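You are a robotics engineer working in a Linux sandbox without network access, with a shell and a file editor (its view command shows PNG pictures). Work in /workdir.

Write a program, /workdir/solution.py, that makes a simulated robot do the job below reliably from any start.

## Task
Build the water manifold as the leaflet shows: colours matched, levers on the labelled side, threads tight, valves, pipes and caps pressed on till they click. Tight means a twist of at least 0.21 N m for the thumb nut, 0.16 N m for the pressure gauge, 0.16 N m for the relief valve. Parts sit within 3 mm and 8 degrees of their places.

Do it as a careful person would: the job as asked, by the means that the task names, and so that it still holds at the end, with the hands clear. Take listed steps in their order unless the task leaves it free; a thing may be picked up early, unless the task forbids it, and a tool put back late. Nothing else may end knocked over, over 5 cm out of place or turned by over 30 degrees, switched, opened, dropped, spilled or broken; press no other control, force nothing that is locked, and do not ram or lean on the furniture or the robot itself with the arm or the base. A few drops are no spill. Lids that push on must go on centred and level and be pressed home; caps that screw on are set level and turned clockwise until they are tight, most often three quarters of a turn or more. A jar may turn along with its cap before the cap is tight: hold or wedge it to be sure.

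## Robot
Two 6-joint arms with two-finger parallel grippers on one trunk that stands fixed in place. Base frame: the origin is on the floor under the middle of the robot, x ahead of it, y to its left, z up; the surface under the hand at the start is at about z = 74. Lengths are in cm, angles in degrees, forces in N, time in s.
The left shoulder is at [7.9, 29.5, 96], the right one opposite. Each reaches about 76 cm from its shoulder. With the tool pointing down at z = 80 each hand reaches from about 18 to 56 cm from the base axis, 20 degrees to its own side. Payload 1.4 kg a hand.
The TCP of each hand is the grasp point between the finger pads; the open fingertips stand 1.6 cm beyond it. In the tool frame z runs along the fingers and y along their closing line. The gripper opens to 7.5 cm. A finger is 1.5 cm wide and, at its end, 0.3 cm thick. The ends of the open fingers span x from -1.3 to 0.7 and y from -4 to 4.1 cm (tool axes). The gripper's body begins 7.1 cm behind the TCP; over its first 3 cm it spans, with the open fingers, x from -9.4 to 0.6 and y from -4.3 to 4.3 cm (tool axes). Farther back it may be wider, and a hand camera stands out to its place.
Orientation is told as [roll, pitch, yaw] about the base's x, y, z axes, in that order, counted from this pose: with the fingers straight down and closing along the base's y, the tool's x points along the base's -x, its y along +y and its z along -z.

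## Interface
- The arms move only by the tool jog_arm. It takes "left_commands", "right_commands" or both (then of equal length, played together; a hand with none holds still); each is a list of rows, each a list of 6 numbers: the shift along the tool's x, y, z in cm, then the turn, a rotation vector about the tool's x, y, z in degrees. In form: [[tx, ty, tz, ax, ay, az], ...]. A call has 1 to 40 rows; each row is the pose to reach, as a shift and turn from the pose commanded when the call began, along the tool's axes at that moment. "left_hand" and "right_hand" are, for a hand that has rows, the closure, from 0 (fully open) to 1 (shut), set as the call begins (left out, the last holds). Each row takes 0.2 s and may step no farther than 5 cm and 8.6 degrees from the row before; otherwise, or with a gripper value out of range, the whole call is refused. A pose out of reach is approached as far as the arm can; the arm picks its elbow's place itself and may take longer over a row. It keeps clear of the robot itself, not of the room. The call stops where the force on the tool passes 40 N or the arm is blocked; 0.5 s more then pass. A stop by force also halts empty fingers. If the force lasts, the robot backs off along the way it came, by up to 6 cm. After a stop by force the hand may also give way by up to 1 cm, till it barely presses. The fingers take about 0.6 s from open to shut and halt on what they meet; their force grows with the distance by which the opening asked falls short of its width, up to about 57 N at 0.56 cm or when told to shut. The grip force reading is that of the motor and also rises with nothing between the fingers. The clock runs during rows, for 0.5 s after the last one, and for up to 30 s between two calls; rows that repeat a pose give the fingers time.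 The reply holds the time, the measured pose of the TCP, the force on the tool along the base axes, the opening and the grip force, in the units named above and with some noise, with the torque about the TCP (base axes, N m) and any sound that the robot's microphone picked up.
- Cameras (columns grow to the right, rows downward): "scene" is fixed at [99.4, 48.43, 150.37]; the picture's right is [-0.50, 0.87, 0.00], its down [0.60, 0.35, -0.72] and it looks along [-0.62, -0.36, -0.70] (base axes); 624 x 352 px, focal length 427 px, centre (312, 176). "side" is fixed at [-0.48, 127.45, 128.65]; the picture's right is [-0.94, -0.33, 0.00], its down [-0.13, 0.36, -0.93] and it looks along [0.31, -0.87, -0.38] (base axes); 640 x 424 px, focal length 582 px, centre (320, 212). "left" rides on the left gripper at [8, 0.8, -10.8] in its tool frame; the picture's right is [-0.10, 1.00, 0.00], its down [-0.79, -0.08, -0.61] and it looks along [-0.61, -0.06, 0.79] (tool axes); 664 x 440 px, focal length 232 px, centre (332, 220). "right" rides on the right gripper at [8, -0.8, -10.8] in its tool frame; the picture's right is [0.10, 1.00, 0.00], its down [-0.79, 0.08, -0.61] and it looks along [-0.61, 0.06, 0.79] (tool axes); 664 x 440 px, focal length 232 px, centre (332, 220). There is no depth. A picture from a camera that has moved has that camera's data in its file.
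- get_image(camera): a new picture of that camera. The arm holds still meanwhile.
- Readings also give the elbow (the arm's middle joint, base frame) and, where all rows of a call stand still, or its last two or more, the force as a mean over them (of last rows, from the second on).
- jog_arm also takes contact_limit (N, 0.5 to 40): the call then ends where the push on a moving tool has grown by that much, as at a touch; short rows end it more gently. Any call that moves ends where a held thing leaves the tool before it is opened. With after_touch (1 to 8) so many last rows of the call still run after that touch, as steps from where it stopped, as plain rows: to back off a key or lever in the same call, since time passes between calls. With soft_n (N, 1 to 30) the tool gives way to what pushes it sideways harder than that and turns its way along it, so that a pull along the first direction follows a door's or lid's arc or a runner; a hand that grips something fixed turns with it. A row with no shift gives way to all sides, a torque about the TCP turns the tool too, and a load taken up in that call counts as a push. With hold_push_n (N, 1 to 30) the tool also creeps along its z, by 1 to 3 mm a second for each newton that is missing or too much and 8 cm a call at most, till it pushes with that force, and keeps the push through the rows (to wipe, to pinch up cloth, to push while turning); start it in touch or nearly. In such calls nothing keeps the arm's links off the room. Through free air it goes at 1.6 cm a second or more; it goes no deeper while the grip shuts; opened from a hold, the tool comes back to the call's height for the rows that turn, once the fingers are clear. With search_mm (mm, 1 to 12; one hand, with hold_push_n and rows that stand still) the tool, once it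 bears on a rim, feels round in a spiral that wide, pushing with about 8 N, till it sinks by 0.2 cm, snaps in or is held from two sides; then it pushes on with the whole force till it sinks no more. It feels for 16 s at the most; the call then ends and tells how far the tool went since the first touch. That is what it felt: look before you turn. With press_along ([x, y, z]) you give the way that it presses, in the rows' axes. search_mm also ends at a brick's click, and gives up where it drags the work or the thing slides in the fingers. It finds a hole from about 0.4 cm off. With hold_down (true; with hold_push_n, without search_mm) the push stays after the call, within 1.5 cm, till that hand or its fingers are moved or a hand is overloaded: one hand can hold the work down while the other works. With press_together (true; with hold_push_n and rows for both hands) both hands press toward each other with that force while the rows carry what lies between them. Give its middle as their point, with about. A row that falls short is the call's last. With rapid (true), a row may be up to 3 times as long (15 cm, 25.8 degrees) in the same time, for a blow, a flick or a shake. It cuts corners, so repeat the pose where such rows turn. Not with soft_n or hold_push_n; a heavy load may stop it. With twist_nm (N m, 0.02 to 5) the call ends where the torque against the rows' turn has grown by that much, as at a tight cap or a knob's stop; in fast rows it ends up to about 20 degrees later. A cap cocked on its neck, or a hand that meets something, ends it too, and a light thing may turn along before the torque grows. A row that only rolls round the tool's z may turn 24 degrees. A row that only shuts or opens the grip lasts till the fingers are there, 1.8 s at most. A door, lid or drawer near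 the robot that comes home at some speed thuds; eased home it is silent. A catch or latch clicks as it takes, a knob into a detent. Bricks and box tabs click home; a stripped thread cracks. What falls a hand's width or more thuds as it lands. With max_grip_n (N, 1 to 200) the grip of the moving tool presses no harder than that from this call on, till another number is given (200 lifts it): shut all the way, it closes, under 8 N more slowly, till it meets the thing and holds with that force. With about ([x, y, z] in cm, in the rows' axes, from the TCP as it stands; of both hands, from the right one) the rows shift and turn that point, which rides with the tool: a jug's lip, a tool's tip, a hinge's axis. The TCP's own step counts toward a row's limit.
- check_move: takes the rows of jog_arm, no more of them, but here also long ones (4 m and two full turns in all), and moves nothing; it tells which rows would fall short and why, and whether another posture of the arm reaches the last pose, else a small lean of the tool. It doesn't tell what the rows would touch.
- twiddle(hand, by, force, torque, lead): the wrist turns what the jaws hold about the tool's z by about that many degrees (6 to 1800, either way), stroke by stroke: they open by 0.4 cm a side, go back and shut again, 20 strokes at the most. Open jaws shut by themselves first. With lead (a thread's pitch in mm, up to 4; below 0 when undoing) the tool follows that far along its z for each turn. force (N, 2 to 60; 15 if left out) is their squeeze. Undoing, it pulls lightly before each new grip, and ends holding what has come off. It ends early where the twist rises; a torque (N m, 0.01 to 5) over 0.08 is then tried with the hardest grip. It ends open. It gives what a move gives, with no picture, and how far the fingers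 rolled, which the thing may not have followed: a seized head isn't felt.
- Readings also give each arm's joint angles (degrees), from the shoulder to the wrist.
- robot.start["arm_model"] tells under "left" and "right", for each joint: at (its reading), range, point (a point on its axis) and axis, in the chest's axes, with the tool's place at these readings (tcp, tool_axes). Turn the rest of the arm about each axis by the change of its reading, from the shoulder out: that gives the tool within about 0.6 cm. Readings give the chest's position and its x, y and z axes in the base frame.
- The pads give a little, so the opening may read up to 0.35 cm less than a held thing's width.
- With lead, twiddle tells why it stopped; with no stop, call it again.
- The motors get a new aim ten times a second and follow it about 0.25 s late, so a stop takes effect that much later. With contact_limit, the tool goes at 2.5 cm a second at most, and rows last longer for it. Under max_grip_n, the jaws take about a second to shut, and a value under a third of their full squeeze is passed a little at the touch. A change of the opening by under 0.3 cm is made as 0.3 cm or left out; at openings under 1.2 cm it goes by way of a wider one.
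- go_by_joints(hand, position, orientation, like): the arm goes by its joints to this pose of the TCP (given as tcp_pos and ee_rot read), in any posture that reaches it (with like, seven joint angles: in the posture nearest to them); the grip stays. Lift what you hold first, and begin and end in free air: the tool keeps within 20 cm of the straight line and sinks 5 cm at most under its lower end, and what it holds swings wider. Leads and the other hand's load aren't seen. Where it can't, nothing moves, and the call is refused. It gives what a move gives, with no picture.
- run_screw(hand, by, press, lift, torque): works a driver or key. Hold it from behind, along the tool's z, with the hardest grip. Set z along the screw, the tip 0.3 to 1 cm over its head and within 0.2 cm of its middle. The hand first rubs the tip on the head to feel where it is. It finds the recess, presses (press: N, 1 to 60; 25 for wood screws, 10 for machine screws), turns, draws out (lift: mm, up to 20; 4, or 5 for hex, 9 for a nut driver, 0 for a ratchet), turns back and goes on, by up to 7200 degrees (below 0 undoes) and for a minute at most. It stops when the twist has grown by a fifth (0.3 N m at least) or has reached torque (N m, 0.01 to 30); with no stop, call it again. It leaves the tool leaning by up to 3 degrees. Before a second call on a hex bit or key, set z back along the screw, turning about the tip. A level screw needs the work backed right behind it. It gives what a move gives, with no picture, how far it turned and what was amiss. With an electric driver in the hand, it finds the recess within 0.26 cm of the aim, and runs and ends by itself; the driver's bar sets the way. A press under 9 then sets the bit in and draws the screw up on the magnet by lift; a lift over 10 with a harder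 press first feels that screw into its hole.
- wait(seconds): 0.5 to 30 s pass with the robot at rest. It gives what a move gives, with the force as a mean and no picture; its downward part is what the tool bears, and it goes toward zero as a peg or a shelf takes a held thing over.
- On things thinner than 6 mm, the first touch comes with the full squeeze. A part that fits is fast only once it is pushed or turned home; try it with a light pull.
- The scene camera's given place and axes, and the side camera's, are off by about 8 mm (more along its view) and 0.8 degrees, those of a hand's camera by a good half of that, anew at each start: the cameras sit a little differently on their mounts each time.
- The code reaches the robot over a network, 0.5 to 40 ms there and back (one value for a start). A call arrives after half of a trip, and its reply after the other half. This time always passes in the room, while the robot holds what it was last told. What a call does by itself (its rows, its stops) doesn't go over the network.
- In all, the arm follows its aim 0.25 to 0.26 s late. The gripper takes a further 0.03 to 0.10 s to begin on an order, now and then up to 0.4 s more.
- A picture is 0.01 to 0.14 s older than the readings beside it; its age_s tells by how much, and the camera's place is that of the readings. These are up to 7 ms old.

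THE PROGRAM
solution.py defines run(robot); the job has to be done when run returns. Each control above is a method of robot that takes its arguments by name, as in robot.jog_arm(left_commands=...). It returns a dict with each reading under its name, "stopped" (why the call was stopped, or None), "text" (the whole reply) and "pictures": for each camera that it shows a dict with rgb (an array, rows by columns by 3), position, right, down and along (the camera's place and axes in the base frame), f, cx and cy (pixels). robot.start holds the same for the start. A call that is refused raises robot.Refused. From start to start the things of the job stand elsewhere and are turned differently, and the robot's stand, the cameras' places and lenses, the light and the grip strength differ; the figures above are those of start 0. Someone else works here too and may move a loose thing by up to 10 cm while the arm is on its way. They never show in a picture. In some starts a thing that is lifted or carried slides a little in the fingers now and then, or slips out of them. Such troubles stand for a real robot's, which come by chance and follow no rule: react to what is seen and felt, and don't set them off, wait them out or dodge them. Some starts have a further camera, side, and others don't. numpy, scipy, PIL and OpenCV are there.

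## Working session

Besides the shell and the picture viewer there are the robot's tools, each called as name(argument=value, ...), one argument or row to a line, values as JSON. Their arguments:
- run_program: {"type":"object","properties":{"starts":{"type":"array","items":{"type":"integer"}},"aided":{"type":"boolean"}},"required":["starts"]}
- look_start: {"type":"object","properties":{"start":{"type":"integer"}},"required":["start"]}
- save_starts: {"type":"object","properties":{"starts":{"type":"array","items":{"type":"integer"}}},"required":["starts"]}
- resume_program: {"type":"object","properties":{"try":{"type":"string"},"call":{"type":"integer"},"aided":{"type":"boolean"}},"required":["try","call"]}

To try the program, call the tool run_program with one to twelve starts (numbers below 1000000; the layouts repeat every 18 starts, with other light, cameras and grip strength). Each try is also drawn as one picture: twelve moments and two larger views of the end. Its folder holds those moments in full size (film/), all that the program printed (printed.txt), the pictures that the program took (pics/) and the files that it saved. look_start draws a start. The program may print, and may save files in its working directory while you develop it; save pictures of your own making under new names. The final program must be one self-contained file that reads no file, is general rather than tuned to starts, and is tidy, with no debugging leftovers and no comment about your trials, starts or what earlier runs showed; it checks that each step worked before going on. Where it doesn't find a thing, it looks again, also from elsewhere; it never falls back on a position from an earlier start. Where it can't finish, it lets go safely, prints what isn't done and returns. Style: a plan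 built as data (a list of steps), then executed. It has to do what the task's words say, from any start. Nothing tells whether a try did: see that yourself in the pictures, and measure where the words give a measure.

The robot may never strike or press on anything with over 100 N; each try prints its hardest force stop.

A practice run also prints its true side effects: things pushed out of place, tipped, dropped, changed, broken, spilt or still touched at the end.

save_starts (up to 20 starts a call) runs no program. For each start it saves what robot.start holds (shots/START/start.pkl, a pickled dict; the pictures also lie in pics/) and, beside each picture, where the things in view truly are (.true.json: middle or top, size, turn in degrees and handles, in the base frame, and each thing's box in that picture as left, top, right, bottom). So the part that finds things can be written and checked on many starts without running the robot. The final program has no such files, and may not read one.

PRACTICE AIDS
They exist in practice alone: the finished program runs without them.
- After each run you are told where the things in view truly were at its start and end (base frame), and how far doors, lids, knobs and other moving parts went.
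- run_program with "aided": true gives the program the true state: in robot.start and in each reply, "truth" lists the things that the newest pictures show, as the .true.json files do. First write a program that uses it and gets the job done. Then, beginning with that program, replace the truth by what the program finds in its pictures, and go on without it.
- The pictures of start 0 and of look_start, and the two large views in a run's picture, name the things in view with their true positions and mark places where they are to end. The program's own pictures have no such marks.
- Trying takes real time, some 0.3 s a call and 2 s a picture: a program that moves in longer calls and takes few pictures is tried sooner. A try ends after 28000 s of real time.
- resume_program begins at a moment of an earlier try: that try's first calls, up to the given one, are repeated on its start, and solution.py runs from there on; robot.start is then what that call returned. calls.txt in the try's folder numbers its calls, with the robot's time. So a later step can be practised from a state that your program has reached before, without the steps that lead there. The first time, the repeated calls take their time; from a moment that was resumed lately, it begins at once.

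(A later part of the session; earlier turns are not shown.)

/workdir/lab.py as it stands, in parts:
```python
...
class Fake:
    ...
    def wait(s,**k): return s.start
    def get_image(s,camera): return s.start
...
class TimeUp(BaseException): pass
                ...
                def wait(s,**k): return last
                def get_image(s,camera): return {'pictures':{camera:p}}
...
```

View /workdir/tmp/b.png

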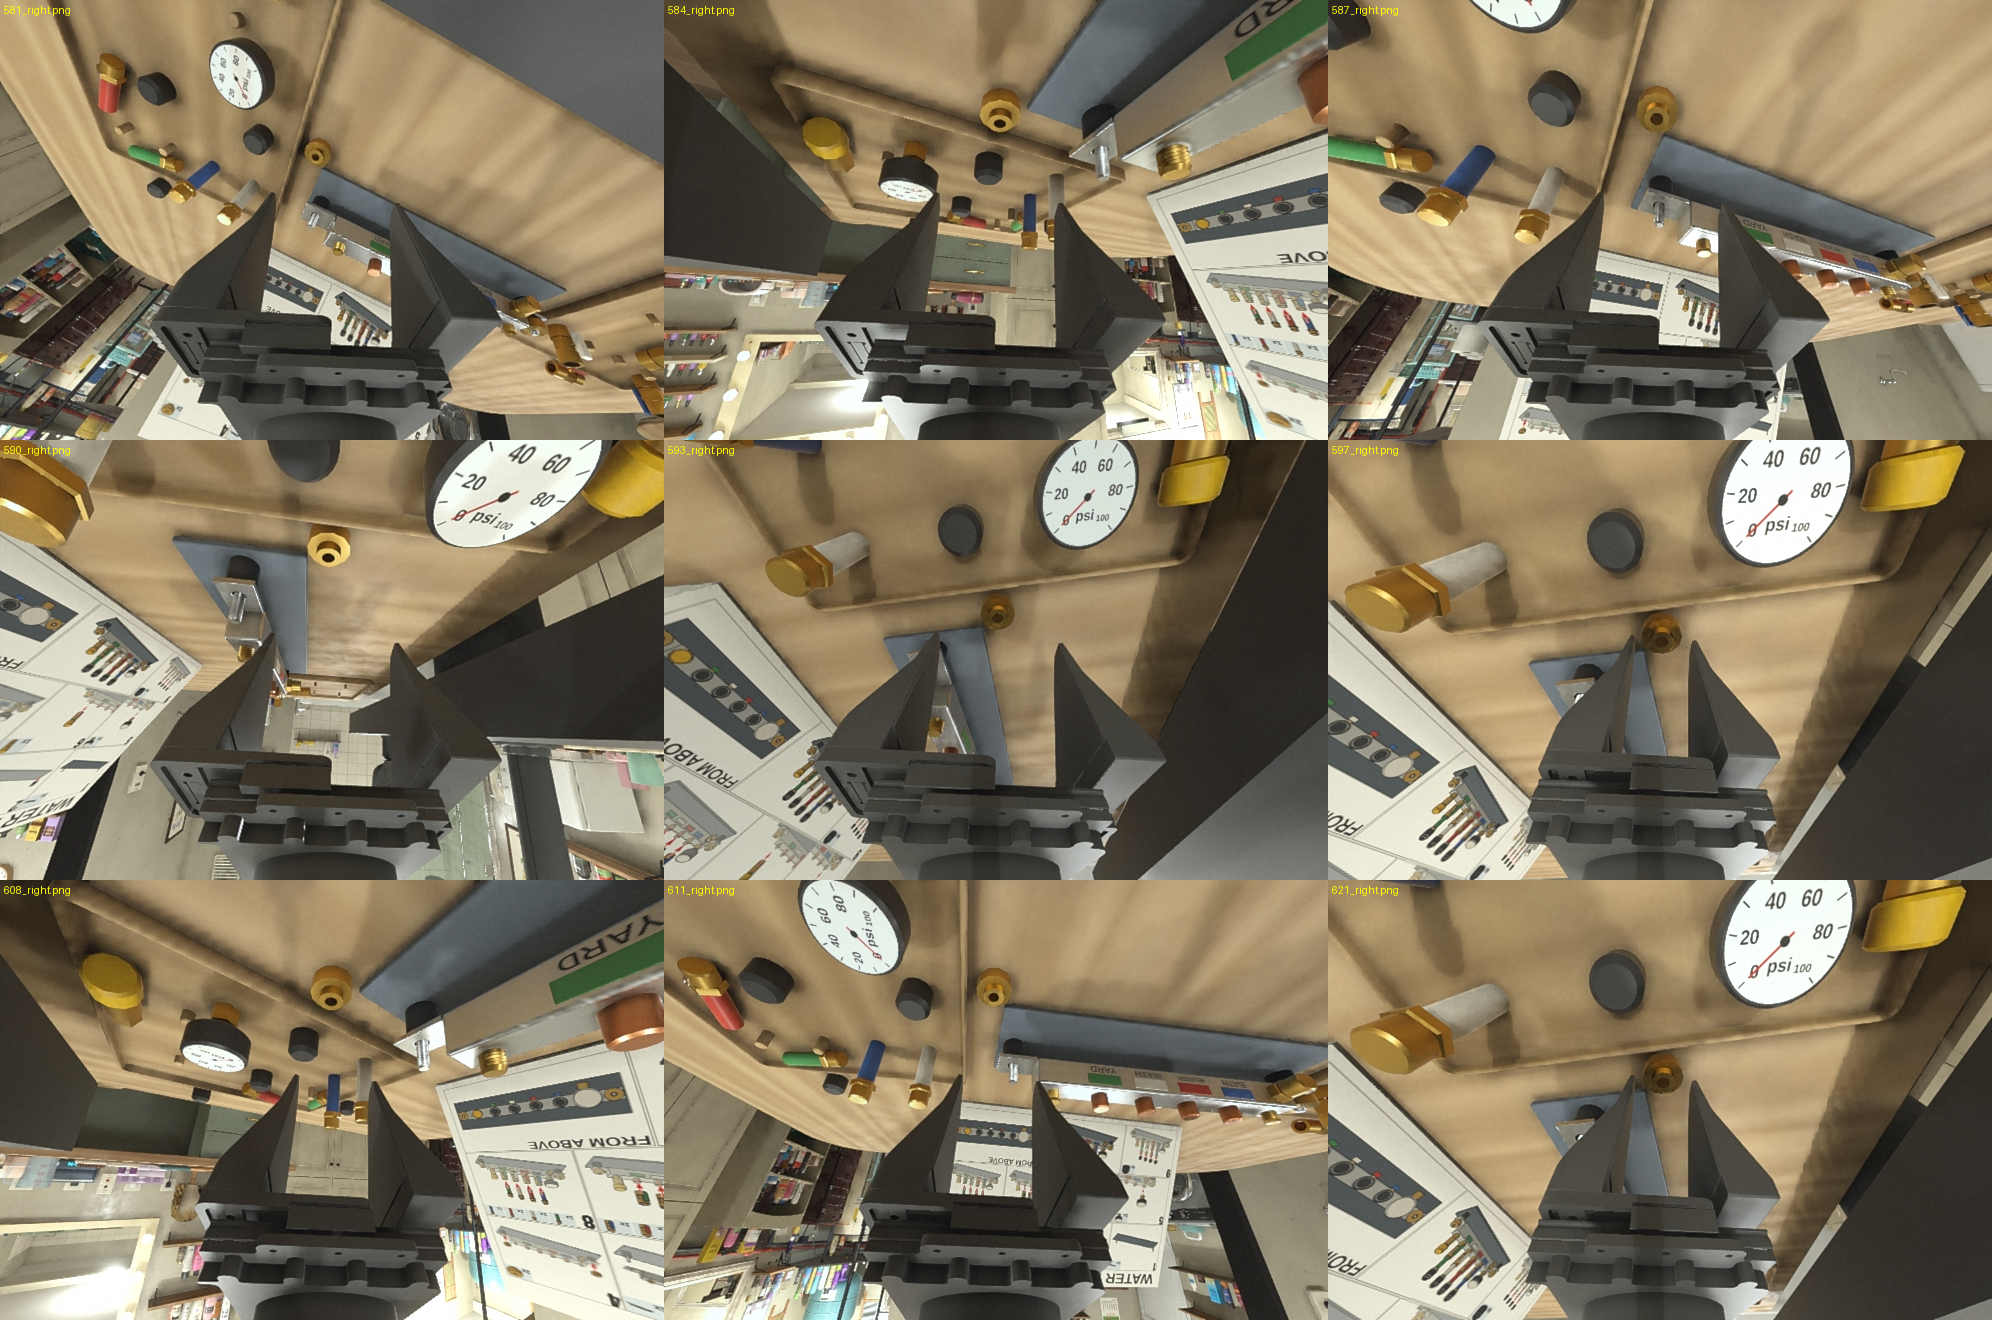

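```bash
cd /workdir; cat > solution.py <<'E'
def run(robot):
    def show(r):
        print({k: v for k, v in r.items() if k.startswith('right') or k == 'time'})
    show(robot.start)
    show(robot.wait(seconds=1))
    for c in ('right', 'scene', 'side'):
        try:
            robot.get_image(camera=c)
        except Exception as e:
            print(e)
E
sed -n 545,558p runs/044_start171/calls.txt; cat lab.py | head -150
```

```text
545 873.2 s jog_arm
546 874.2 s wait
547 874.2 s get_image
548 875.5 s jog_arm
549 876.2 s jog_arm
550 877.0 s jog_arm
551 877.7 s jog_arm
552 878.6 s jog_arm
553 879.6 s jog_arm
554 881.3 s jog_arm
555 887.2 s jog_arm
556 888.2 s wait
557 888.2 s get_image
558 891.9 s jog_arm
"""dev harness: logging, checkpoints, fake robot for offline planning"""
import sys,os,pickle,time,traceback
sys.path.insert(0,'/workdir')
import sol,rec
from sol import *
np.set_printoptions(precision=2,suppress=True,linewidth=190)
BYNAME={k.name:k for k in STOCK}
_LOG=[None]; ROBOT=[None]
def log(*a):
    if _LOG[0] is None: _LOG[0]=open('dbg.txt','a')
    print(f'[{ROBOT[0].n if ROBOT[0] else 0}]',*a,file=_LOG[0],flush=True)
class P(pickle.Pickler):
    def persistent_id(s,o):
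        if isinstance(o,Kind): return ('kind',o.name)
        if isinstance(o,(rec.Rec,Replay)): return ('robot',)
class U(pickle.Unpickler):
    def persistent_load(s,p): return BYNAME[p[1]] if p[0]=='kind' else ROBOT[0]
def save(obj,name): P(open(name,'wb')).dump(obj)
def load(name):
    r=U(open(name,'rb')).load()
    if isinstance(r,tuple) and hasattr(r[1],'scene'):
        for k,v in r[1].shunned.items(): v[:]=[x for x in v if isinstance(x,tuple)]
        for a in r[1].arms:
            if a.palette and len(a.palette.table)<COLOURS:
                t=a.palette.table; a.palette.table=np.vstack([t,np.maximum(t[BRASS],t[[BLACK,BRIGHT]].max(0)//2)])
    return r
BIG=set()
def pack(*item):
    with open('pack.pkl','ab') as f: pickle.dump(item,f)
class PackP(P):
    def persistent_id(s,o):
        if isinstance(o,np.ndarray) and o.nbytes>2e5:
            import zlib; h=zlib.crc32(o.tobytes())
            if h not in BIG: BIG.add(h); pack('big',h,zlib.compress(pickle.dumps(o),3))
            return ('big',h)
        return P.persistent_id(s,o)
def checkpoint(state,tag=''):
    import io,zlib; b=io.BytesIO(); PackP(b).dump((ROBOT[0].n,state)); pack('ck',ROBOT[0].n,zlib.compress(b.getvalue(),3)); log('checkpoint',tag)
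def picture(im):
    import cv2
    if isinstance(ROBOT[0],Replay): cv2.imwrite(f'z_{ROBOT[0].n:04d}.png',im[:,:,::-1])
    else: pack('z',ROBOT[0].n,cv2.imencode('.jpg',np.ascontiguousarray(im[:,:,::-1]),[cv2.IMWRITE_JPEG_QUALITY,88])[1].tobytes())
def unpack(run):
    import io,zlib,cv2; big={}
    class V(U):
        def persistent_load(s,p): return big[p[1]] if p[0]=='big' else U.persistent_load(s,p)
    with open(run+'/pack.pkl','rb') as f:
        while True:
            try: k,n,b=pickle.load(f)
            except (EOFError,pickle.UnpicklingError): break
            if k=='big': big[n]=pickle.loads(zlib.decompress(b))
            elif k=='ck': save(V(io.BytesIO(zlib.decompress(b))).load(),f'{run}/ck_{n}.pkl')
            else: cv2.imwrite(f'{run}/z_{n:04d}.png',cv2.imdecode(np.frombuffer(b,np.uint8),1))
def begin(robot):
    """wraps the robot; gives the saved state when resumed"""
    ROBOT[0]=rec.Rec(robot)
    if robot.start['time']>0:
        n,state=load(open('/workdir/resume.txt').read().strip()); ROBOT[0].n=n
        return ROBOT[0],state
    return ROBOT[0],None
class Fake:
    """a robot that stands still, for offline planning"""
    def __init__(s,start=0): s.start=pickle.load(open(f'/workdir/shots/{start}/start.pkl','rb'))
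    def wait(s,**k): return s.start
    def get_image(s,camera): return s.start
def tw(a,b):
    d=twist_between(a,b); return np.r_[d[:3]/DEG,d[3:]]
def debug(shot,bodies,p,tag='',half=4.5):
    import show,cv2
    if ROBOT[0] is None: return
    im=np.hstack([show.zoom(shot,[],p,half,300),show.zoom(shot,bodies,p,half,300)])
    cv2.putText(im,tag,(50,14),0,.5,(0,255,255),1); picture(im)
LAST={}; FORCE={}; PLATE0=[None]
def heard(r): return ' '.join(l for l in r['text'].split('\n') if l.startswith('heard'))
def log_force(arm,F,r):
    FORCE[arm.side]=F; LAST[0]=r
    if ROBOT[0]: watch_yaws(r)
    if r.get('time',0)>CAP_S[0]: raise TimeUp()
    if ROBOT[0] and (r.get('stopped') and 'twist' not in r['stopped'] or heard(r) and 'snap' not in heard(r)): log('   !!',arm.side,r.get('stopped'),heard(r),F)
def force(arm): return 'F'+str(FORCE[arm.side].round(0))
def truth(arm,kind=None):
    """true places of things of the held kind that are near the tool, from the plate's middle"""
    kind=kind or (arm.held and arm.held.kind); T=LAST[0].get('truth') or []
    for t in T:
        if 'plate' in t['name']: PLATE0[0]=np.array([*t['centre'][:2],74])
    if not kind or PLATE0[0] is None: return ''
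    c=[t for t in T if t['name']==kind.name and size(np.array(t['centre'])-arm.told[:3,3])<12]
    if not c: return ''
    t=min(c,key=lambda t:size(np.array(t['centre'])-arm.told[:3,3]))
    return 'T(%.1f %.1f %.1f t%d y%d)'%(*(np.array(t['centre'])-PLATE0[0])[:2],t['foot_top_z'][0]-74,t['tilt'],t['yaw'])
def log_plan(costs,hops,n):
    if hops>1: log('  plan failed: start',np.isfinite(costs[0]).sum((1,2)),'goal',np.isfinite(costs[1]).sum((1,2)),'stops',len(costs)-2,'checked',n)
def lean(T): return round(np.degrees(np.arccos(-T[2,2].clip(-1,1)))*np.sign(T[2,0]))
def carry_text(c): return f"{c.arm.side[0]} w{c.grasp.grip.width} {lean(c.start@c.grasp.frame)}>{lean(c.end@c.grasp.frame)}"+(' SHOVE' if c.shove else '')+('' if c.final else f" stop{c.end[:2,3].round()}{'u' if c.end[2,2]>.9 else ''}")
def log_carry(fitting,part,c): log(' carry',part.kind.name,part.centre,round(part.frame[2,2],2),carry_text(c))
T0=time.time()
def rss():
    import resource; return resource.getrusage(resource.RUSAGE_SELF).ru_maxrss//1024
def log_step(job,fitting):
    if ROBOT[0]: checkpoint(job,f'== {fitting.name} sim {LAST[0]["time"] if LAST else 0}')
def log_trouble(fitting,t): log('TROUBLE',fitting and fitting.name,t,'' if isinstance(t,Trouble) else traceback.format_exc())
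def log_survey(job,shots):
    log('survey',len(shots),'missing',[k.name for k in job.scene.missing()],'trays',{k:tw(job.scene.plate,v)[2:5] for k,v in job.scene.trays.items()})
def true_part(part):
    c=[t for t in LAST[0].get('truth') or [] if t['name']==part.kind.name]
    if not c: return ''
    t=min(c,key=lambda t:size(np.array(t['centre'])-part.centre)); return f"TRUE {t['centre']} tilt {t['tilt']}"
DROP=[0]; RNG=np.random.default_rng(os.getpid())
def debug_drop(arm):
    if not DROP[0]: return
    DROP[0]-=1; tool=shifted(arm.tool,[*RNG.uniform(-2,2,2),RNG.uniform(0,2)]); sc=arm.scene
    things=[apply(f,s.centre) for k,f in sc.trays.items() for s in PEGS[k]]+[apply(f,p) for f in sc.trays.values() for p in [(13.8,0,0),(0,12.3,0),(0,-12.3,0),(5,12.3,0),(-5,-12.3,0),(-5,12.3,0),(5,-12.3,0)]]
    things=sorted(things,key=lambda p:size(p-arm.load[:3,3])+RNG.uniform(0,8))
    for p,a in itertools.product(things,RNG.permutation([-45,-30,-15,0,30])):
        t=tool@pose(rotation=about(Y,a*DEG)); c=apply(t@arm.hold,arm.held.kind.middle); low=apply(t@arm.hold,arm.held.kind.corners)[:,2].min()
        t=shifted(t,[*(p-c)[:2]+RNG.uniform(-1,1,2),77.5-low]); j=arm.solve(t)
        if arm.chain.margin(j)>3*DEG and arm.gap_at(j,sc.obstacles(arm.held),arm.width+1.5)>1: arm.travel(t); break
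    log(' DROP',arm.held.kind.name,arm.load[:3,3],'tilt',round(np.degrees(np.arccos(arm.load[2,2].clip(-1,1)))))
    arm.play([arm.command]*2,arm.width+1.5); arm.shift(3*Z); arm.check(arm.play([arm.command]*3,0.0))
def true_yaw(kind):
    T=LAST[0].get('truth') or []; p=[t for t in T if 'plate' in t['name']]; c=[t for t in T if t['name']==kind.name]
    return f"TRUE {(c[0]['yaw']-p[0]['yaw']+180)%360-180:.1f} (plate {p[0]['yaw']})" if p and c else ''
YAWS={}
def watch_yaws(r):
    for t in r.get('truth') or []:
        if 'lever' in t['name'] and 79.7<t['foot_top_z'][0]<80.1:
            if abs(YAWS.get(t['name'],999)-t['yaw'])>2: log('   YAW',t['name'],t['yaw']); YAWS[t['name']]=t['yaw']
def debug_examine(shots,found,part):
    import show,cv2
    if ROBOT[0] is None: return
    im=np.hstack([show.zoom(sh,[f.body for f in found],part.centre,4.5,200) for sh in shots]); picture(np.pad(im,((0,100),(0,0),(0,0))))
def mode():
    m=dict(l.split() for l in open('/workdir/drops.txt') if l.strip()); return m.get(os.getcwd().split('start')[-1],'')
def debug_twist(job,fitting,goal):
    if ROBOT[0] and mode()=='twist' and fitting.name.startswith('valve') and fitting.name not in job.parts:
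        goal[:]=goal@pose(rotation=about(Z,[12,-9,0,20][fitting.port]*DEG))
class TimeUp(BaseException): pass
CAP_S=[900]
for _n in 'true_yaw debug_examine debug_twist true_part debug_drop log tw debug heard log_force force truth log_plan log_carry log_step log_trouble log_survey'.split(): setattr(sol,_n,globals()[_n])
def replay_shot(run,n,arm):
    """the Shot that arm.look() gave at call n of a recorded run"""
    import dev
    for m,cam,p,last in dev.shots(run):
        if m==n:
            p=dict(p); p['rgb']=dev.rgb(p)
            class R:
                def wait(s,**k): return last
                def get_image(s,camera): return {'pictures':{camera:p}}
            arm.robot=R(); arm.joints=None; sh=arm.look(); return sh,p.get('truth')
def main(robot,steps=None,only=None):
```

resume_program(
  try="044_start171",
  call=552,
  aided=true,
)

```text
start 171: the program ran to its end; ended at 880 s after 4 calls; force stops 0; side effects: mf bar is still touched; picture: runs/045_start171/film.png
truly, at the start (base frame, cm): mounting plate middle [35.5, -6.0, 76.7], turned -90.0 degrees; manifold bar middle [19.6, -6.5, 76.1], turned -88.0 degrees; spacer sleeve middle [19.2, 29.8, 75.5], turned 138.0 degrees; spacer sleeve middle [21.5, 20.5, 75.5], turned -90.0 degrees; thumb nut middle [26.8, 34.5, 75.2], turned 131.0 degrees; thumb nut middle [26.9, 27.6, 75.2], turned 153.0 degrees; blue lever valve middle [40.2, 37.3, 76.9], turned 115.0 degrees; blue pipe middle [38.5, -35.7, 77.8], turned -90.0 degrees; test cap middle [31.0, -30.1, 75.5], turned -90.0 degrees; red lever valve middle [46.1, 30.4, 75.0], turned -174.0 degrees; red pipe middle [33.3, -47.0, 75.3], turned -114.0 degrees; test cap middle [47.5, -44.2, 75.1], turned 162.0 degrees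; white lever valve middle [37.5, 18.1, 76.9], turned -90.0 degrees; white pipe middle [38.5, -30.1, 77.8], turned -90.0 degrees; test cap middle [31.0, -41.3, 75.5], turned -90.0 degrees; green lever valve middle [32.6, 29.1, 75.4], turned 105.0 degrees
truly, at the end (base frame, cm): mounting plate middle [35.5, -6.0, 76.7], turned -90.0 degrees; manifold bar middle [34.4, -6.1, 79.2], turned -90.0 degrees; spacer sleeve middle [35.6, -21.2, 76.0], turned 105.0 degrees; spacer sleeve middle [35.6, 9.2, 76.0], turned -31.0 degrees; thumb nut middle [29.6, -23.8, 74.8], turned -6.0 degrees; thumb nut middle [35.5, 9.2, 78.3], turned 153.0 degrees; blue lever valve middle [40.2, 37.3, 76.9], turned 115.0 degrees; blue pipe middle [38.5, -35.7, 77.8], turned -90.0 degrees; test cap middle [31.0, -30.1, 75.5], turned -90.0 degrees; red lever valve middle [46.1, 30.4, 75.0], turned -174.0 degrees; red pipe middle [33.3, -47.0, 75.3], turned -114.0 degrees; test cap middle [47.5, -44.2, 75.1], turned 162.0 degrees; white lever valve middle [37.5, 18.1, 76.9], turned -90.0 degrees; white pipe middle [38.5, -30.1, 77.8], turned -90.0 degrees; test cap middle [31.0, -41.3, 75.5], turned -90.0 degrees; green lever valve middle [32.6, 29.1, 75.5], turned 105.0 degrees
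{'time': 878.6, 'right_tcp_pos': [29.99, -23.89, 76.67], 'right_ee_rot': [-1.9, 2.9, 76.6], 'right_ft_force': [-1.3, -0.4, 2.3], 'right_moment': [0.07, -0.2, 0.05], 'right_width': 3.59, 'right_gripper_force': 0.1, 'right_joint angles': [24.7, 21.9, 0.0, 134.4, 23.9, 93.5, -51.9], 'right_elbow': [16.8, -25.02, 120.51], "right joints allow a turn about the tool's z of": [180.0, -60.0]}
{'time': 880.2, 'right_tcp_pos': [29.99, -23.89, 76.67], 'right_ee_rot': [-1.9, 2.9, 76.6], 'right_ft_force': [0.9, 0.3, 1.5], 'right_mean force': [-0.51, -0.07, 1.9], 'right_moment': [0.17, -0.22, 0.04], 'right_width': 3.59, 'right_gripper_force': 0.1, 'right_joint angles': [24.7, 21.9, 0.0, 134.4, 23.9, 93.5, -51.9], 'right_elbow': [16.8, -25.02, 120.51]}
```

```bash
cd /workdir; cp tmp/final044.py solution.py; sed -n 150,175p lab.py; cat dev.py | head -40; grep -n "^class Shot" -A75 src/30_vision.py; grep -n "^def refine" -A62 src/30_vision.py; grep -n "def look(" -A32 src/40_arm.py src/50_motion.py | cut -d- -f3- | head -60; ls runs | grep -E "^03[0-9]" | tr '\n' ' '
```

```text
def main(robot,steps=None,only=None):
    """like sol.run, but resumable"""
    robot,job=begin(robot)
    try:
        try:
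            if job is None: job=Job(robot); job.prepare(); checkpoint(job,f'prepared real {time.time()-T0:.0f} cpu {time.process_time():.0f}')
            if mode()=='drop':
                CAP_S[0]=2400; job.labels=list(LABELLED); steps=0
                K=[VALVES['blue'],PIPES['red'],RELIEF,VALVES['red'],NUT,PIPES['blue'],VALVES['white'],CAP,GAUGE,VALVES['green'],PIPES['white'],SPACER,CAP,NUT]
                for k,kind in enumerate(np.roll(K,-3*int(os.getcwd()[-1]))):
                    DROP[0]=2; f=Fitting(f'drop {k} {kind.name}',kind,'plate',0,PLATE_TOP,Loose(1.0,0.6))
                    for _ in range(7):
                        try:
                            log_step(job,f); spot=apply(job.scene.plate,((k%2)*4.6-2.3,(k//2-3)*4.2,PLATE_TOP)); goal=pose(spot)
                            p=job.loose_part(kind,pose(job.scene.plate[:3,3]+40*X) if DROP[0]==2 else goal) 
                            if DROP[0]<2: p=min([q for q in job.scene.parts if q.kind is kind],key=lambda q:q.frame[2,2]-2*q.unsure)
                            c=job.fetch(f,p,goal); set_down(c.arm,c.end); c.arm.look(); log(' PUT',true_part(p)); break
                        except FAULTS as t: log_trouble(f,t); job.tidy_up()
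            for step in PLAN[:steps]: job.do([f for f in step if only is None or f.name in only])
        except Trouble as t: log('GIVING UP',t)
        job.finish(); checkpoint(job,f'END real {time.time()-T0:.0f} cpu {time.process_time():.0f} sim {LAST[0]["time"]} rss {rss()} done {len(job.done)}')
    except TimeUp: log('TIME UP')
    except Exception: log('CRASH',traceback.format_exc())
class Replay:
    """feeds a recorded run's replies back, from call n on"""
    class Refused(Exception): pass
import numpy as np, json, cv2, pickle
def loadpic(path):
    d=json.load(open(path.replace('.png','.json'))); d={k:(np.array(v) if isinstance(v,list) else v) for k,v in d.items()}
    d['rgb']=cv2.imread(path)[:,:,::-1].copy(); return d
def ray(c,u,v):
    d=c['along']+c['right']*(u-c['cx'])/c['f']+c['down']*(v-c['cy'])/c['f']; return d/np.linalg.norm(d)
def hit(c,u,v,z):
    d=ray(c,u,v); return c['position']+d*(z-c['position'][2])/d[2]
def tri(obs):
    A=np.zeros((3,3));b=np.zeros(3)
    for c,u,v in obs:
        d=ray(c,u,v);M=np.eye(3)-np.outer(d,d);A+=M;b+=M@c['position']
    return np.linalg.solve(A,b)
def proj(c,P):
    P=np.atleast_2d(P)-c['position']; z=P@c['along']
    return np.stack([c['cx']+c['f']*(P@c['right'])/z, c['cy']+c['f']*(P@c['down'])/z],-1)
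def grid(ims,n,path='/workdir/tmp/a.png'):
    ims=list(ims); h=max(i.shape[0] for i in ims); w=max(i.shape[1] for i in ims)
    ims=[np.pad(i,((0,h-i.shape[0]),(0,w-i.shape[1]),(0,0))) for i in ims]
    while len(ims)%n: ims.append(ims[0]*0)
    cv2.imwrite(path,np.vstack([np.hstack(ims[i:i+n]) for i in range(0,len(ims),n)])[:,:,::-1])
def shots(run):
    """(call no, camera, picture, last readings) of every picture in a recorded run"""
    import rec
    out=[];last=None
    import glob,os
    files={}
    for f in sorted(glob.glob(run+'/pics/*.png'),key=lambda f:int(os.path.basename(f).split('_')[0])):
        files.setdefault(os.path.basename(f)[:-4].split('_')[1],[]).append(f)
    for cam in files:
        k=sum(cam in r['pictures'] for n,name,kw,r in rec.load(run)); files[cam]=files[cam][-k:] if k else []
    for n,name,kw,r in rec.load(run):
        if 'left_tcp_pos' in r: last=r
        for cam,p in r['pictures'].items():
            p=dict(p); p['path']=files[cam].pop(0); p['truth']=r.get('truth'); out.append((n,cam,p,last))
    return out
def rgb(p): return cv2.imread(p['path'])[:,:,::-1].copy()
def crop(cam,rgb_,p,half=3.6,out=380,f=232.4):
    """view of point p re-rendered by a virtual camera that looks straight at it, z up; half = half width in cm"""
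    o=cam[:3,3]; d=np.array(p)-o; dist=np.linalg.norm(d); z=d/dist; x=np.cross(z,[0,0,1]); x/=np.linalg.norm(x); y=np.cross(z,x)
32:class Shot:
33-    """A hand camera's picture with the pose from which it was taken."""
34-
35-    NEAR = 2.0
36-
37-    def __init__(self, picture, camera, palette, hand=(), told=None):
38-        self.rgb = np.ascontiguousarray(picture["rgb"], np.uint8)
39-        self.focal, self.centre = picture["f"], np.array([picture["cx"], picture["cy"]])
40-        self.extent = np.array(self.rgb.shape[1::-1])
41-        self.camera, self.palette, self.hand, self.told = camera, palette, list(hand), told
42-        self.shades = palette.index(self.rgb) if palette else None
43-        self.open = cv2.erode(1 - self.cover(self.fingers()), np.ones((5, 5)), borderValue=0)
44-
45-    def odds(self, colour):
46-        """For each pixel, from 0 to 1, how well it goes with a colour."""
47-        return self.palette.table[colour][self.shades] / np.float32(255)
48-
49-    def odds_at(self, colours, pixels):
50-        columns, rows = self.cells(pixels)
51-        return self.palette.table[colours, self.shades[rows, columns]] / np.float32(255)
52-
53-    def cells(self, pixels):
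54-        return (np.clip(pixels[..., k], 0, self.extent[k] - 1).astype(np.int32) for k in (0, 1))
55-
56-    def shows(self, points, mask=None):
57-        """Which points lie in the picture, clear of the hand."""
58-        columns, rows = self.cells(self.project(points))
59-        return (self.depth(points) > self.NEAR) & ((self.open if mask is None else mask)[rows, columns] > 0)
60-
61-    def cover(self, bodies):
62-        """The picture's pixels that some (solids, pose) pairs would fill."""
63-        mask = np.zeros(self.rgb.shape[:2], np.uint8)
64-        for solids, frame in bodies:
65-            for solid in solids:
66-                corners = self.ahead(apply(frame, solid.corners))
67-                if len(corners):
68-                    hull = cv2.convexHull(np.round(4 * self.project(corners) - 2).astype(np.int32))
69-                    cv2.fillConvexPoly(mask, hull, 1, shift=2)
70-        return mask
71-
72-    def depth(self, points):
73-        return (points - self.origin) @ self.camera[:3, 2]
74-
75-    def ahead(self, corners):
76-        """The corners of that piece of a convex solid which lies well before the camera."""
77-        depth = self.depth(corners) - self.NEAR
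78-        front, back = combinations(np.flatnonzero(depth > 0), np.flatnonzero(depth <= 0))
79-        shares = depth[front] / (depth[front] - depth[back])
80-        return np.vstack([corners[depth > 0], corners[front] + shares[:, None] * (corners[back] - corners[front])])
81-
82-    @property
83-    def origin(self):
84-        return self.camera[:3, 3]
85-
86-    def fingers(self):
87-        return [(solids, self.camera @ frame) for solids, frame in self.hand]
88-
89-    def project(self, points):
90-        local = (np.asarray(points) - self.origin) @ self.camera[:3, :3]
91-        return self.centre + self.focal * local[..., :2] / np.maximum(local[..., 2:], 0.5)
92-
93-    def rays(self, pixels):
94-        flat = (np.asarray(pixels, float) - self.centre) / self.focal
95-        return unit(np.concatenate([flat, np.ones(flat.shape[:-1] + (1,))], -1) @ self.camera[:3, :3].T)
96-
97-    def inside(self, pixels, border=2):
98-        return ((pixels > border) & (pixels < self.extent - border)).all(-1)
99-
100-    @staticmethod
101-    def sample(image, pixels):
102-        """The image's values at a two-dimensional array of pixels."""
103-        grid = (pixels - 0.5).astype(np.float32)
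104-        return cv2.remap(image.astype(np.float32, copy=False), grid, None, cv2.INTER_LINEAR, borderMode=cv2.BORDER_REPLICATE)
105-
106-
107-def wood_colour(shots):
179:def refine(shots, solids, frame, spread, others=(), reaches=(6, 4, 2.5, 1.5), spacing=2.0):
180-    """Fits a thing's pose to its edges. The spread is the covariance of the twist from the given pose."""
181-    prior, stiffness = frame, np.linalg.inv(spread + 1e-10 * np.eye(6))
182-    information, hits, total = np.zeros((6, 6)), 0, 0
183-    for reach in reaches:
184-        marks, total = [], 0
185-        for shot in shots:
186-            points, pixels, normals, inner = outline(shot, solids, frame, [*others, *shot.fingers()], spacing)
187-            total += len(points)
188-            if len(points):
189-                offsets = find_edges(shot, pixels, normals, inner, reach)
190-                good = np.isfinite(offsets)
191-                marks.append((shot, points[good], (pixels + offsets[:, None] * normals)[good], normals[good]))
192-        if sum(len(mark[1]) for mark in marks) < 8:
193-            return Fit(frame, np.zeros((6, 6)), 0, total)
194-        for scale in max(reach / 4, 0.4) * np.array([3, 1.5, 1, 1]):
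195-            misses, slopes = map(np.concatenate, zip(*(edge_misses(frame, *mark) for mark in marks)))
196-            weights = 1 / (1 + (misses / scale) ** 2) ** 2 / scale ** 2 * min(spacing / 6, 1)
197-            information = slopes.T @ (slopes * weights[:, None])
198-            pull = slopes.T @ (weights * misses) + stiffness @ twist_between(frame, prior)
199-            frame = nudged(frame, np.linalg.solve(information + stiffness, pull))
200-        hits = int((abs(misses) < 0.8).sum())
201-    return Fit(frame, information, hits, total)
202-
203-
204-def edge_misses(frame, shot, points, pixels, normals):
205-    """How far the found edges lie from the model's, in pixels, and how a twist of the thing changes that."""
206-    world = apply(frame, points)
207-    local = (world - shot.origin) @ shot.camera[:3, :3]
208-    flat = local[:, :2] / local[:, 2:]
209-    push = shot.focal / local[:, 2:] * np.c_[normals, -(normals * flat).sum(1)] @ shot.camera[:3, :3].T
210-    misses = ((pixels - shot.centre - shot.focal * flat) * normals).sum(1)
211-    return misses, np.c_[np.cross(world - frame[:3, 3], push), push]
212-
213-
214-def carried(covariance, start, end):
215-    """A twist's covariance about one point, told about another."""
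216-    change = np.eye(6)
217-    change[3:, :3] = np.cross(np.eye(3), end - start).T
218-    return change @ covariance @ change.T
219-
220-
221-def spreads(tilt, spin, across, up):
222-    return np.diag([tilt * DEG, tilt * DEG, spin * DEG, across, across, up]) ** 2
223-
224-
src/50_motion.py:236:    def look(self):
        self.take(self.robot.wait(seconds=0.5))
        picture = self.robot.get_image(camera=self.side)["pictures"][self.side]
        told = (self.joints, self.slack, self.told_camera(picture) @ inverse(self.told_lens), self.told_lens)
        hand = [(solids, inverse(self.lens) @ frame) for solids, frame in hand_bodies(self.width)]
        camera = self.calibration.camera(*told)
        if self.palette is None:
            self.palette = Palette(wood_colour([Shot(picture, camera, None, hand)]))
        return Shot(picture, camera, self.palette, hand, told)

    def aimed(self, target, distance, yaw, pitch, roll=0.0, drop=-25 * DEG):
        """Tool poses from which the camera shows a point some angle below the picture's middle."""
        cameras = tool_pose((0, 0, 0), yaw, pitch, roll) @ self.lens
        rays = turned(cameras, [0, math.sin(drop), math.cos(drop)])
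        cameras[..., :3, 3] = target - rays * np.asarray(distance)[..., None]
        return cameras @ inverse(self.lens), rays

    def first_free(self, tools, costs):
        """The cheapest of some poses that is in reach and clear of everything."""
        joints, obstacles = self.solve(tools), self.scene.obstacles(self.held)
        order = np.argsort(costs + 0.1 * np.linalg.norm(joints - self.joints, axis=1))
        for k in order[self.chain.margin(joints)[order] > 4 * DEG][:600]:
            if self.gap_at(joints[k], obstacles) >= 1.5:
                return tools[k]
        raise Trouble(f"the {self.side} arm finds no place to look from")

    def look_at(self, target, distance, along=-Z):
        """Takes a picture of a point from about this far and in about this direction."""
        yaw, pitch, roll, far = combinations(np.arange(-135, 136, 15) * DEG, np.arange(-45, 21, 10) * DEG,
                                             np.arange(-30, 31, 15) * DEG, distance * np.array([0.85, 1, 1.2, 1.5]))
        tools, rays = self.aimed(target, far, yaw, pitch, roll)
        hidden = np.isfinite(cast([(TRUNK, self.scene.trunk)], target + 2 * Z, -rays)[0])
        costs = angle_between(rays, along) + abs(far / distance - 1) + 0.3 * abs(roll) + 5 * hidden
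030_start52 030_start53 030_start54 030_start55 030_start56 030_start57 030_start58 030_start59 030_start61 030_start63 030_start65 030_start69 031_start73 031_start75 031_start77 031_start78 031_start79 031_start81 031_start82 031_start83 031_start84 031_start86 031_start87 031_start89 032_start101 032_start103 032_start104 032_start90 032_start91 032_start92 032_start93 032_start94 032_start95 032_start96 032_start97 032_start98 033_start105 033_start106 033_start107 033_start108 033_start109 033_start110 033_start111 033_start112 033_start115 033_start116 033_start117 033_start119 034_start120 034_start121 034_start122 034_start123 034_start124 034_start125 034_start126 034_start127 034_start128 034_start129 034_start130 034_start131 035_start132 035_start133 035_start134 035_start135 036_start136 036_start137 036_start138 036_start139 036_start140 036_start141 036_start142 036_start143 036_start144 036_start145 036_start146 036_start147 037_start148 037_start149 037_start150 037_start151 037_start152 037_start153 037_start154 037_start155 037_start156 037_start157 037_start158 037_start159 038_start157 038_start159 039_start159 
```

```bash
cd /workdir; sed -n 175,215p lab.py; sed -n 122,178p src/30_vision.py; grep -h "rivals" runs/036_*/dbg.txt | head -5; grep -c "looks different" runs/03[1-6]_*/dbg.txt | grep -v ":0"; grep -h "looks different" runs/03[1-7]_*/printed.txt | sort | uniq -c; ls runs/036_start136 | head -8;  ls runs/036_start136/ck* | wc -l; grep -n -B3 -A3 "rivals" runs/036_start136/dbg.txt | sed -n 1,60p | cut -c1-150
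```

```text
    class Refused(Exception): pass
    def __init__(s,run,n=0):
        import dev
        s.L={x[0]:x for x in rec.load(run)}; s.n=n; s.pics={(m,c):p for m,c,p,l in dev.shots(run)}
        s.start=s.L[0][3]
    def __getattr__(s,name):
        if name.startswith('__'): raise AttributeError(name)
        def call(**kw):
            import dev
            s.n+=1; n,nm,k,r=s.L[s.n]; assert nm==name,(n,nm,name)
            if name=='get_image': r=dict(r); c=kw['camera']; p=dict(s.pics[n,c]); p['rgb']=dev.rgb(p); r['pictures']={c:p}
            return r
        return call
def offline(run,ck=None):
    """a Job (or None) wired to a replay of a run; logs go to stdout"""
    run=run if '/' in run else __import__('glob').glob('/workdir/runs/'+run)[0]
    ROBOT[0]=Replay(run,ck or 0); _LOG[0]=sys.stdout; os.makedirs('/workdir/tmp/off',exist_ok=True); run=os.path.abspath(run)
    job=load(f'{run}/ck_{ck}.pkl')[1] if ck else None
    os.chdir('/workdir/tmp/off'); os.system('rm -f z_*.png'); return job
        ring = corners[np.r_[hull, hull[0]]]
        steps, depths = np.diff(shot.project(ring), axis=0), shot.depth(ring)
        run = np.r_[0, np.cumsum(np.linalg.norm(steps, axis=1))]
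        along = np.arange(spacing / 2, run[-1], spacing)
        side = np.searchsorted(run, along) - 1
        share = (along - run[side]) / (run[side + 1] - run[side])
        share = share * depths[side] / (share * depths[side] + (1 - share) * depths[side + 1])
        points.append(ring[side] + share[:, None] * (ring[side + 1] - ring[side]))
        normals.append(unit(steps[side] @ [[0, -1], [1, 0]]))
    points, normals = np.vstack(points), np.vstack(normals)
    pixels = shot.project(points)
    keep = shot.inside(pixels, 4) & (shot.depth(points) > shot.NEAR + 0.5)
    points, pixels, normals = points[keep], pixels[keep], normals[keep]
    count = len(points)
    rays = shot.rays(np.vstack([pixels - 0.4 * normals, pixels + 0.8 * normals, pixels + 3 * normals,
                                pixels - 3 * normals]))
    own_depth, own = cast([(solids, frame)], shot.origin, rays[:2 * count])
    other_depth, other = cast(others, shot.origin, rays)
    distance = np.linalg.norm(points - shot.origin, axis=1)
    outer = np.where(own_depth[count:] < other_depth[count:2 * count], own[count:], other[count:2 * count])
    keep = (own_depth[:count] < distance + 0.3) & (own_depth[count:] > distance - 0.3) & (outer != own[:count])
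    keep &= own[:count] != SHINY
    keep &= (other_depth.reshape(4, -1) > distance).all(0) & (own_depth[:count] > distance - 1.5)
    return apply(inverse(frame), points[keep]), pixels[keep], normals[keep], own[:count][keep]


def find_edges(shot, pixels, normals, inner, reach):
    """How far along each normal the inner colour ends; NaN where it does not."""
    offsets = np.arange(-reach - 3, reach + 3.01, 0.5)
    lines = pixels[:, None] + offsets[None, :, None] * normals[:, None]
    rows = np.arange(len(pixels))
    rgb = ndimage.gaussian_filter1d(shot.sample(shot.rgb, lines), 1.2, axis=1)
    chance = ndimage.uniform_filter1d(shot.odds_at(inner[:, None], lines), 4, axis=1)
    fits = np.roll(chance, 4, 1) * (1 - np.roll(chance, -3, 1))
    step = np.roll(rgb, -4, 1) - np.roll(rgb, 4, 1)
    step[inner == GREY] = shot.palette.wood * shot.palette.wood.sum() - 1  # blind to the plate's dark, warm sides
    slope = np.maximum((np.gradient(rgb, axis=1) * unit(step)).sum(-1), 0)
    peaks = (slope >= np.roll(slope, 1, 1)) & (slope > np.roll(slope, -1, 1)) & (abs(offsets) <= reach)
    score = peaks * fits * np.minimum(slope / (0.03 * rgb.max(-1) + 2), 1.5) * shot.inside(lines, 3)
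    best = (score * (1 - 0.4 * (offsets / reach) ** 2)).argmax(1).clip(1, len(offsets) - 2)
    before, peak, after = slope[rows, best - 1], slope[rows, best], slope[rows, best + 1]
    found = offsets[best] + 0.25 * (before - after) / np.minimum(before - 2 * peak + after, -1e-6)
    return np.where(score[rows, best] > 0.12, found, np.nan)


@dataclass
class Fit:
    frame: np.ndarray
    information: np.ndarray
    hits: int
    total: int

    @property
    def share(self):
        return self.hits / max(self.total, 1)


[869]   rivals [0.95] [ 0.95 -0.32]
[905]   rivals [0.92] [ 0.92 -0.24]
[1013]   rivals [ 0.73 -0.29 -0.27 -0.29] [0.73 0.52]
[1045]   rivals [ 0.68 -0.36 -0.28 -0.37] [0.68 0.52]
[1078]   rivals [ 0.77 -0.11  0.01 -0.12] [ 0.77  0.38  0.02 -0.49]
runs/032_start92/dbg.txt:2
runs/033_start107/dbg.txt:1
runs/033_start112/dbg.txt:1
runs/034_start127/dbg.txt:1
runs/036_start136/dbg.txt:1
      1 valve 1: the blue lever valve looks different from near
      2 valve 2: the red lever valve looks different from near
      2 valve 3: the white lever valve looks different from near
      1 valve 4: the green lever valve looks different from near
calls.txt
ck_1006.pkl
ck_1134.pkl
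ck_1152.pkl
ck_1175.pkl
ck_120.pkl
ck_1209.pkl
ck_1216.pkl
35
403-[866]  carry relief valve [ 45.63 -44.9   75.3 ] 0.11 r w2.75 -6>-6 stop[ 25. -13.]
404-[869]   track relief valve 0.95 0.71 99 [-0.01 -0.01  0.19 -0.09  0.02 -0.02]
405-[869]   track relief valve 0.95 0.71 99 [-0.01 -0.01  0.2  -0.1   0.02 -0.02]
406:[869]   rivals [0.95] [ 0.95 -0.32]
407-[880]   track relief valve 0.87 0.68 190 [-0.01  0.02 -0.17  0.01  0.   -0.01]
408-[880]   track relief valve 0.87 0.68 190 [-0.01  0.01 -0.17  0.01  0.   -0.01]
409-[882]   down [-0.19  0.28  0.07 -0.07 -0.02 -0.02] open 5.36 F[-1. -0.  0.]
--
420-[902]  carry relief valve [ 25.07 -10.41  75.3 ] 0.11 r w2.75 34>-50 stop[24.  3.]u
421-[905]   track relief valve 0.87 0.78 79 [-0.   -0.   -1.4   0.3   0.27 -0.11]
422-[905]   track relief valve 0.87 0.75 76 [ 0.   -0.   -1.39  0.3   0.28 -0.09]
423:[905]   rivals [0.92] [ 0.92 -0.24]
424-[910]   track relief valve 0.63 0.63 142 [ 0.04  0.02 -0.06  0.02 -0.1  -0.06]
425-[910]   track relief valve 0.63 0.62 141 [ 0.03  0.02 -0.07  0.02 -0.1  -0.07]
426-[913]   down [-0.29  0.03 -0.03  0.02  0.    0.06] open 5.36 F[-1. -2. -0.]
--
472-[1009]  carry blue lever valve [45.81 23.64 75.44] 0.0 l w3.49 -20>-20 stop[24.  6.]
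473-[1013]   track blue lever valve 0.75 0.83 140 [-0.   -0.07 -0.47  0.29  0.12  0.07]
474-[1013]   track blue lever valve 0.75 0.83 140 [ 0.   -0.06 -0.47  0.29  0.12  0.07]
475:[1013]   rivals [ 0.73 -0.29 -0.27 -0.29] [0.73 0.52]
476-[1017]   track blue lever valve 0.76 0.8 271 [-0.04 -0.07  0.06  0.01 -0.01 -0.04]
477-[1017]   track blue lever valve 0.76 0.8 271 [-0.04 -0.07  0.06  0.01 -0.01 -0.04]
478-[1023]   down [ 0.1   0.34  0.17 -0.06  0.02  0.08] open 4.7 F[-0. -1. -0.]
--
488-[1041]  carry blue lever valve [23.79  3.23 75.17] 0.0 r w3.49 -45>45 stop[ 30. -37.]u
489-[1045]   track blue lever valve 0.55 0.78 114 [ 0.08  0.02  0.69 -0.23 -0.04 -0.01]
490-[1045]   track blue lever valve 0.55 0.78 114 [ 0.07  0.02  0.68 -0.23 -0.04 -0.  ]
491:[1045]   rivals [ 0.68 -0.36 -0.28 -0.37] [0.68 0.52]
492-[1048]   track blue lever valve 0.36 0.49 130 [ 0.11 -0.03  0.39  0.01  0.09 -0.05]
493-[1048]   track blue lever valve 0.36 0.5 131 [ 0.11 -0.03  0.4   0.01  0.09 -0.05]
494-[1055]   down [ 0.11 -0.15 -0.17  0.04  0.01 -0.01] open 6.1 F[0. 1. 1.]
--
504-[1075]  carry blue lever valve [ 30.53 -37.5   76.9 ] 1.0 r w3.42 -10>-10
505-[1078]   track blue lever valve 0.87 0.87 104 [-0.07 -0.07  0.01 -0.19  0.07  0.07]
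506-[1078]   track blue lever valve 0.87 0.87 104 [-0.08 -0.07  0.   -0.19  0.07  0.07]
507:[1078]   rivals [ 0.77 -0.11  0.01 -0.12] [ 0.77  0.38  0.02 -0.49]
508-[1082]   track blue lever valve 0.91 0.83 210 [-0.12 -0.05  0.01  0.   -0.01 -0.  ]
509-[1082]   track blue lever valve 0.91 0.83 210 [-0.13 -0.04  0.16  0.   -0.01 -0.01]
510-[1086]   down [-0.05 -0.14 -0.05  0.03 -0.02 -0.01] open 6.03 F[ 1. -1. -1.]
--
549-[1134]  carry red lever valve [41.03 34.61 75.74] 0.0 l w5.0 12>12 stop[20. -6.]
550-[1138]   track red lever valve 0.71 0.77 99 [-0.03  0.   -0.22 -0.06  0.07  0.16]
551-[1138]   track red lever valve 0.71 0.78 100 [-0.03 -0.   -0.24 -0.06  0.07  0.16]
552:[1138]   rivals [-0.31  0.48 -0.32 -0.32] [0.48 0.29]
553-[1142]   track red lever valve 0.81 0.79 215 [-0.04 -0.01  0.23  0.    0.   -0.  ]
554-[1142]   track red lever valve 0.81 0.78 214 [-0.04 -0.01  0.24  0.    0.   -0.  ]
555-[1144]   down [0.26 0.4  0.03 0.01 0.   0.03] open 6.8 F[0. 0. 0.]
--
565-[1172]  carry red lever valve [40.16 34.31 75.92] 0.0 l w5.0 10>10 stop[ 20. -11.]
566-[1175]   track red lever valve 0.58 0.76 99 [ 0.    0.05  0.15  0.02  0.15 -0.  ]
567-[1175]   track red lever valve 0.58 0.76 99 [-0.    0.05  0.06  0.01  0.16 -0.  ]
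568:[1175]   rivals [-0.29  0.49 -0.26 -0.29] [0.24 0.49]
569-[1175] TROUBLE valve 2 the red lever valve looks different from near 
570-[1175] checkpoint == valve 2 sim 1847.8
571-[1175]  carry red lever valve [40.17 34.47 75.91] -0.0 l w5.0 12>12 stop[20. -6.]
572-[1178]   track red lever valve 0.71 0.82 105 [-0.    0.07 -0.35 -0.01  0.04 -0.  ]
573-[1178]   track red lever valve 0.71 0.83 107 [ 0.02  0.07 -0.27 -0.01  0.04 -0.  ]
574:[1178]   rivals [-0.32  0.5  -0.33 -0.32] [0.5  0.28]
575-[1182]   track red lever valve 0.82 0.81 219 [ 0.    0.07 -0.02  0.01  0.    0.02]
576-[1182]   track red lever valve 0.82 0.8 218 [ 0.    0.07 -0.02  0.01  0.    0.03]
```

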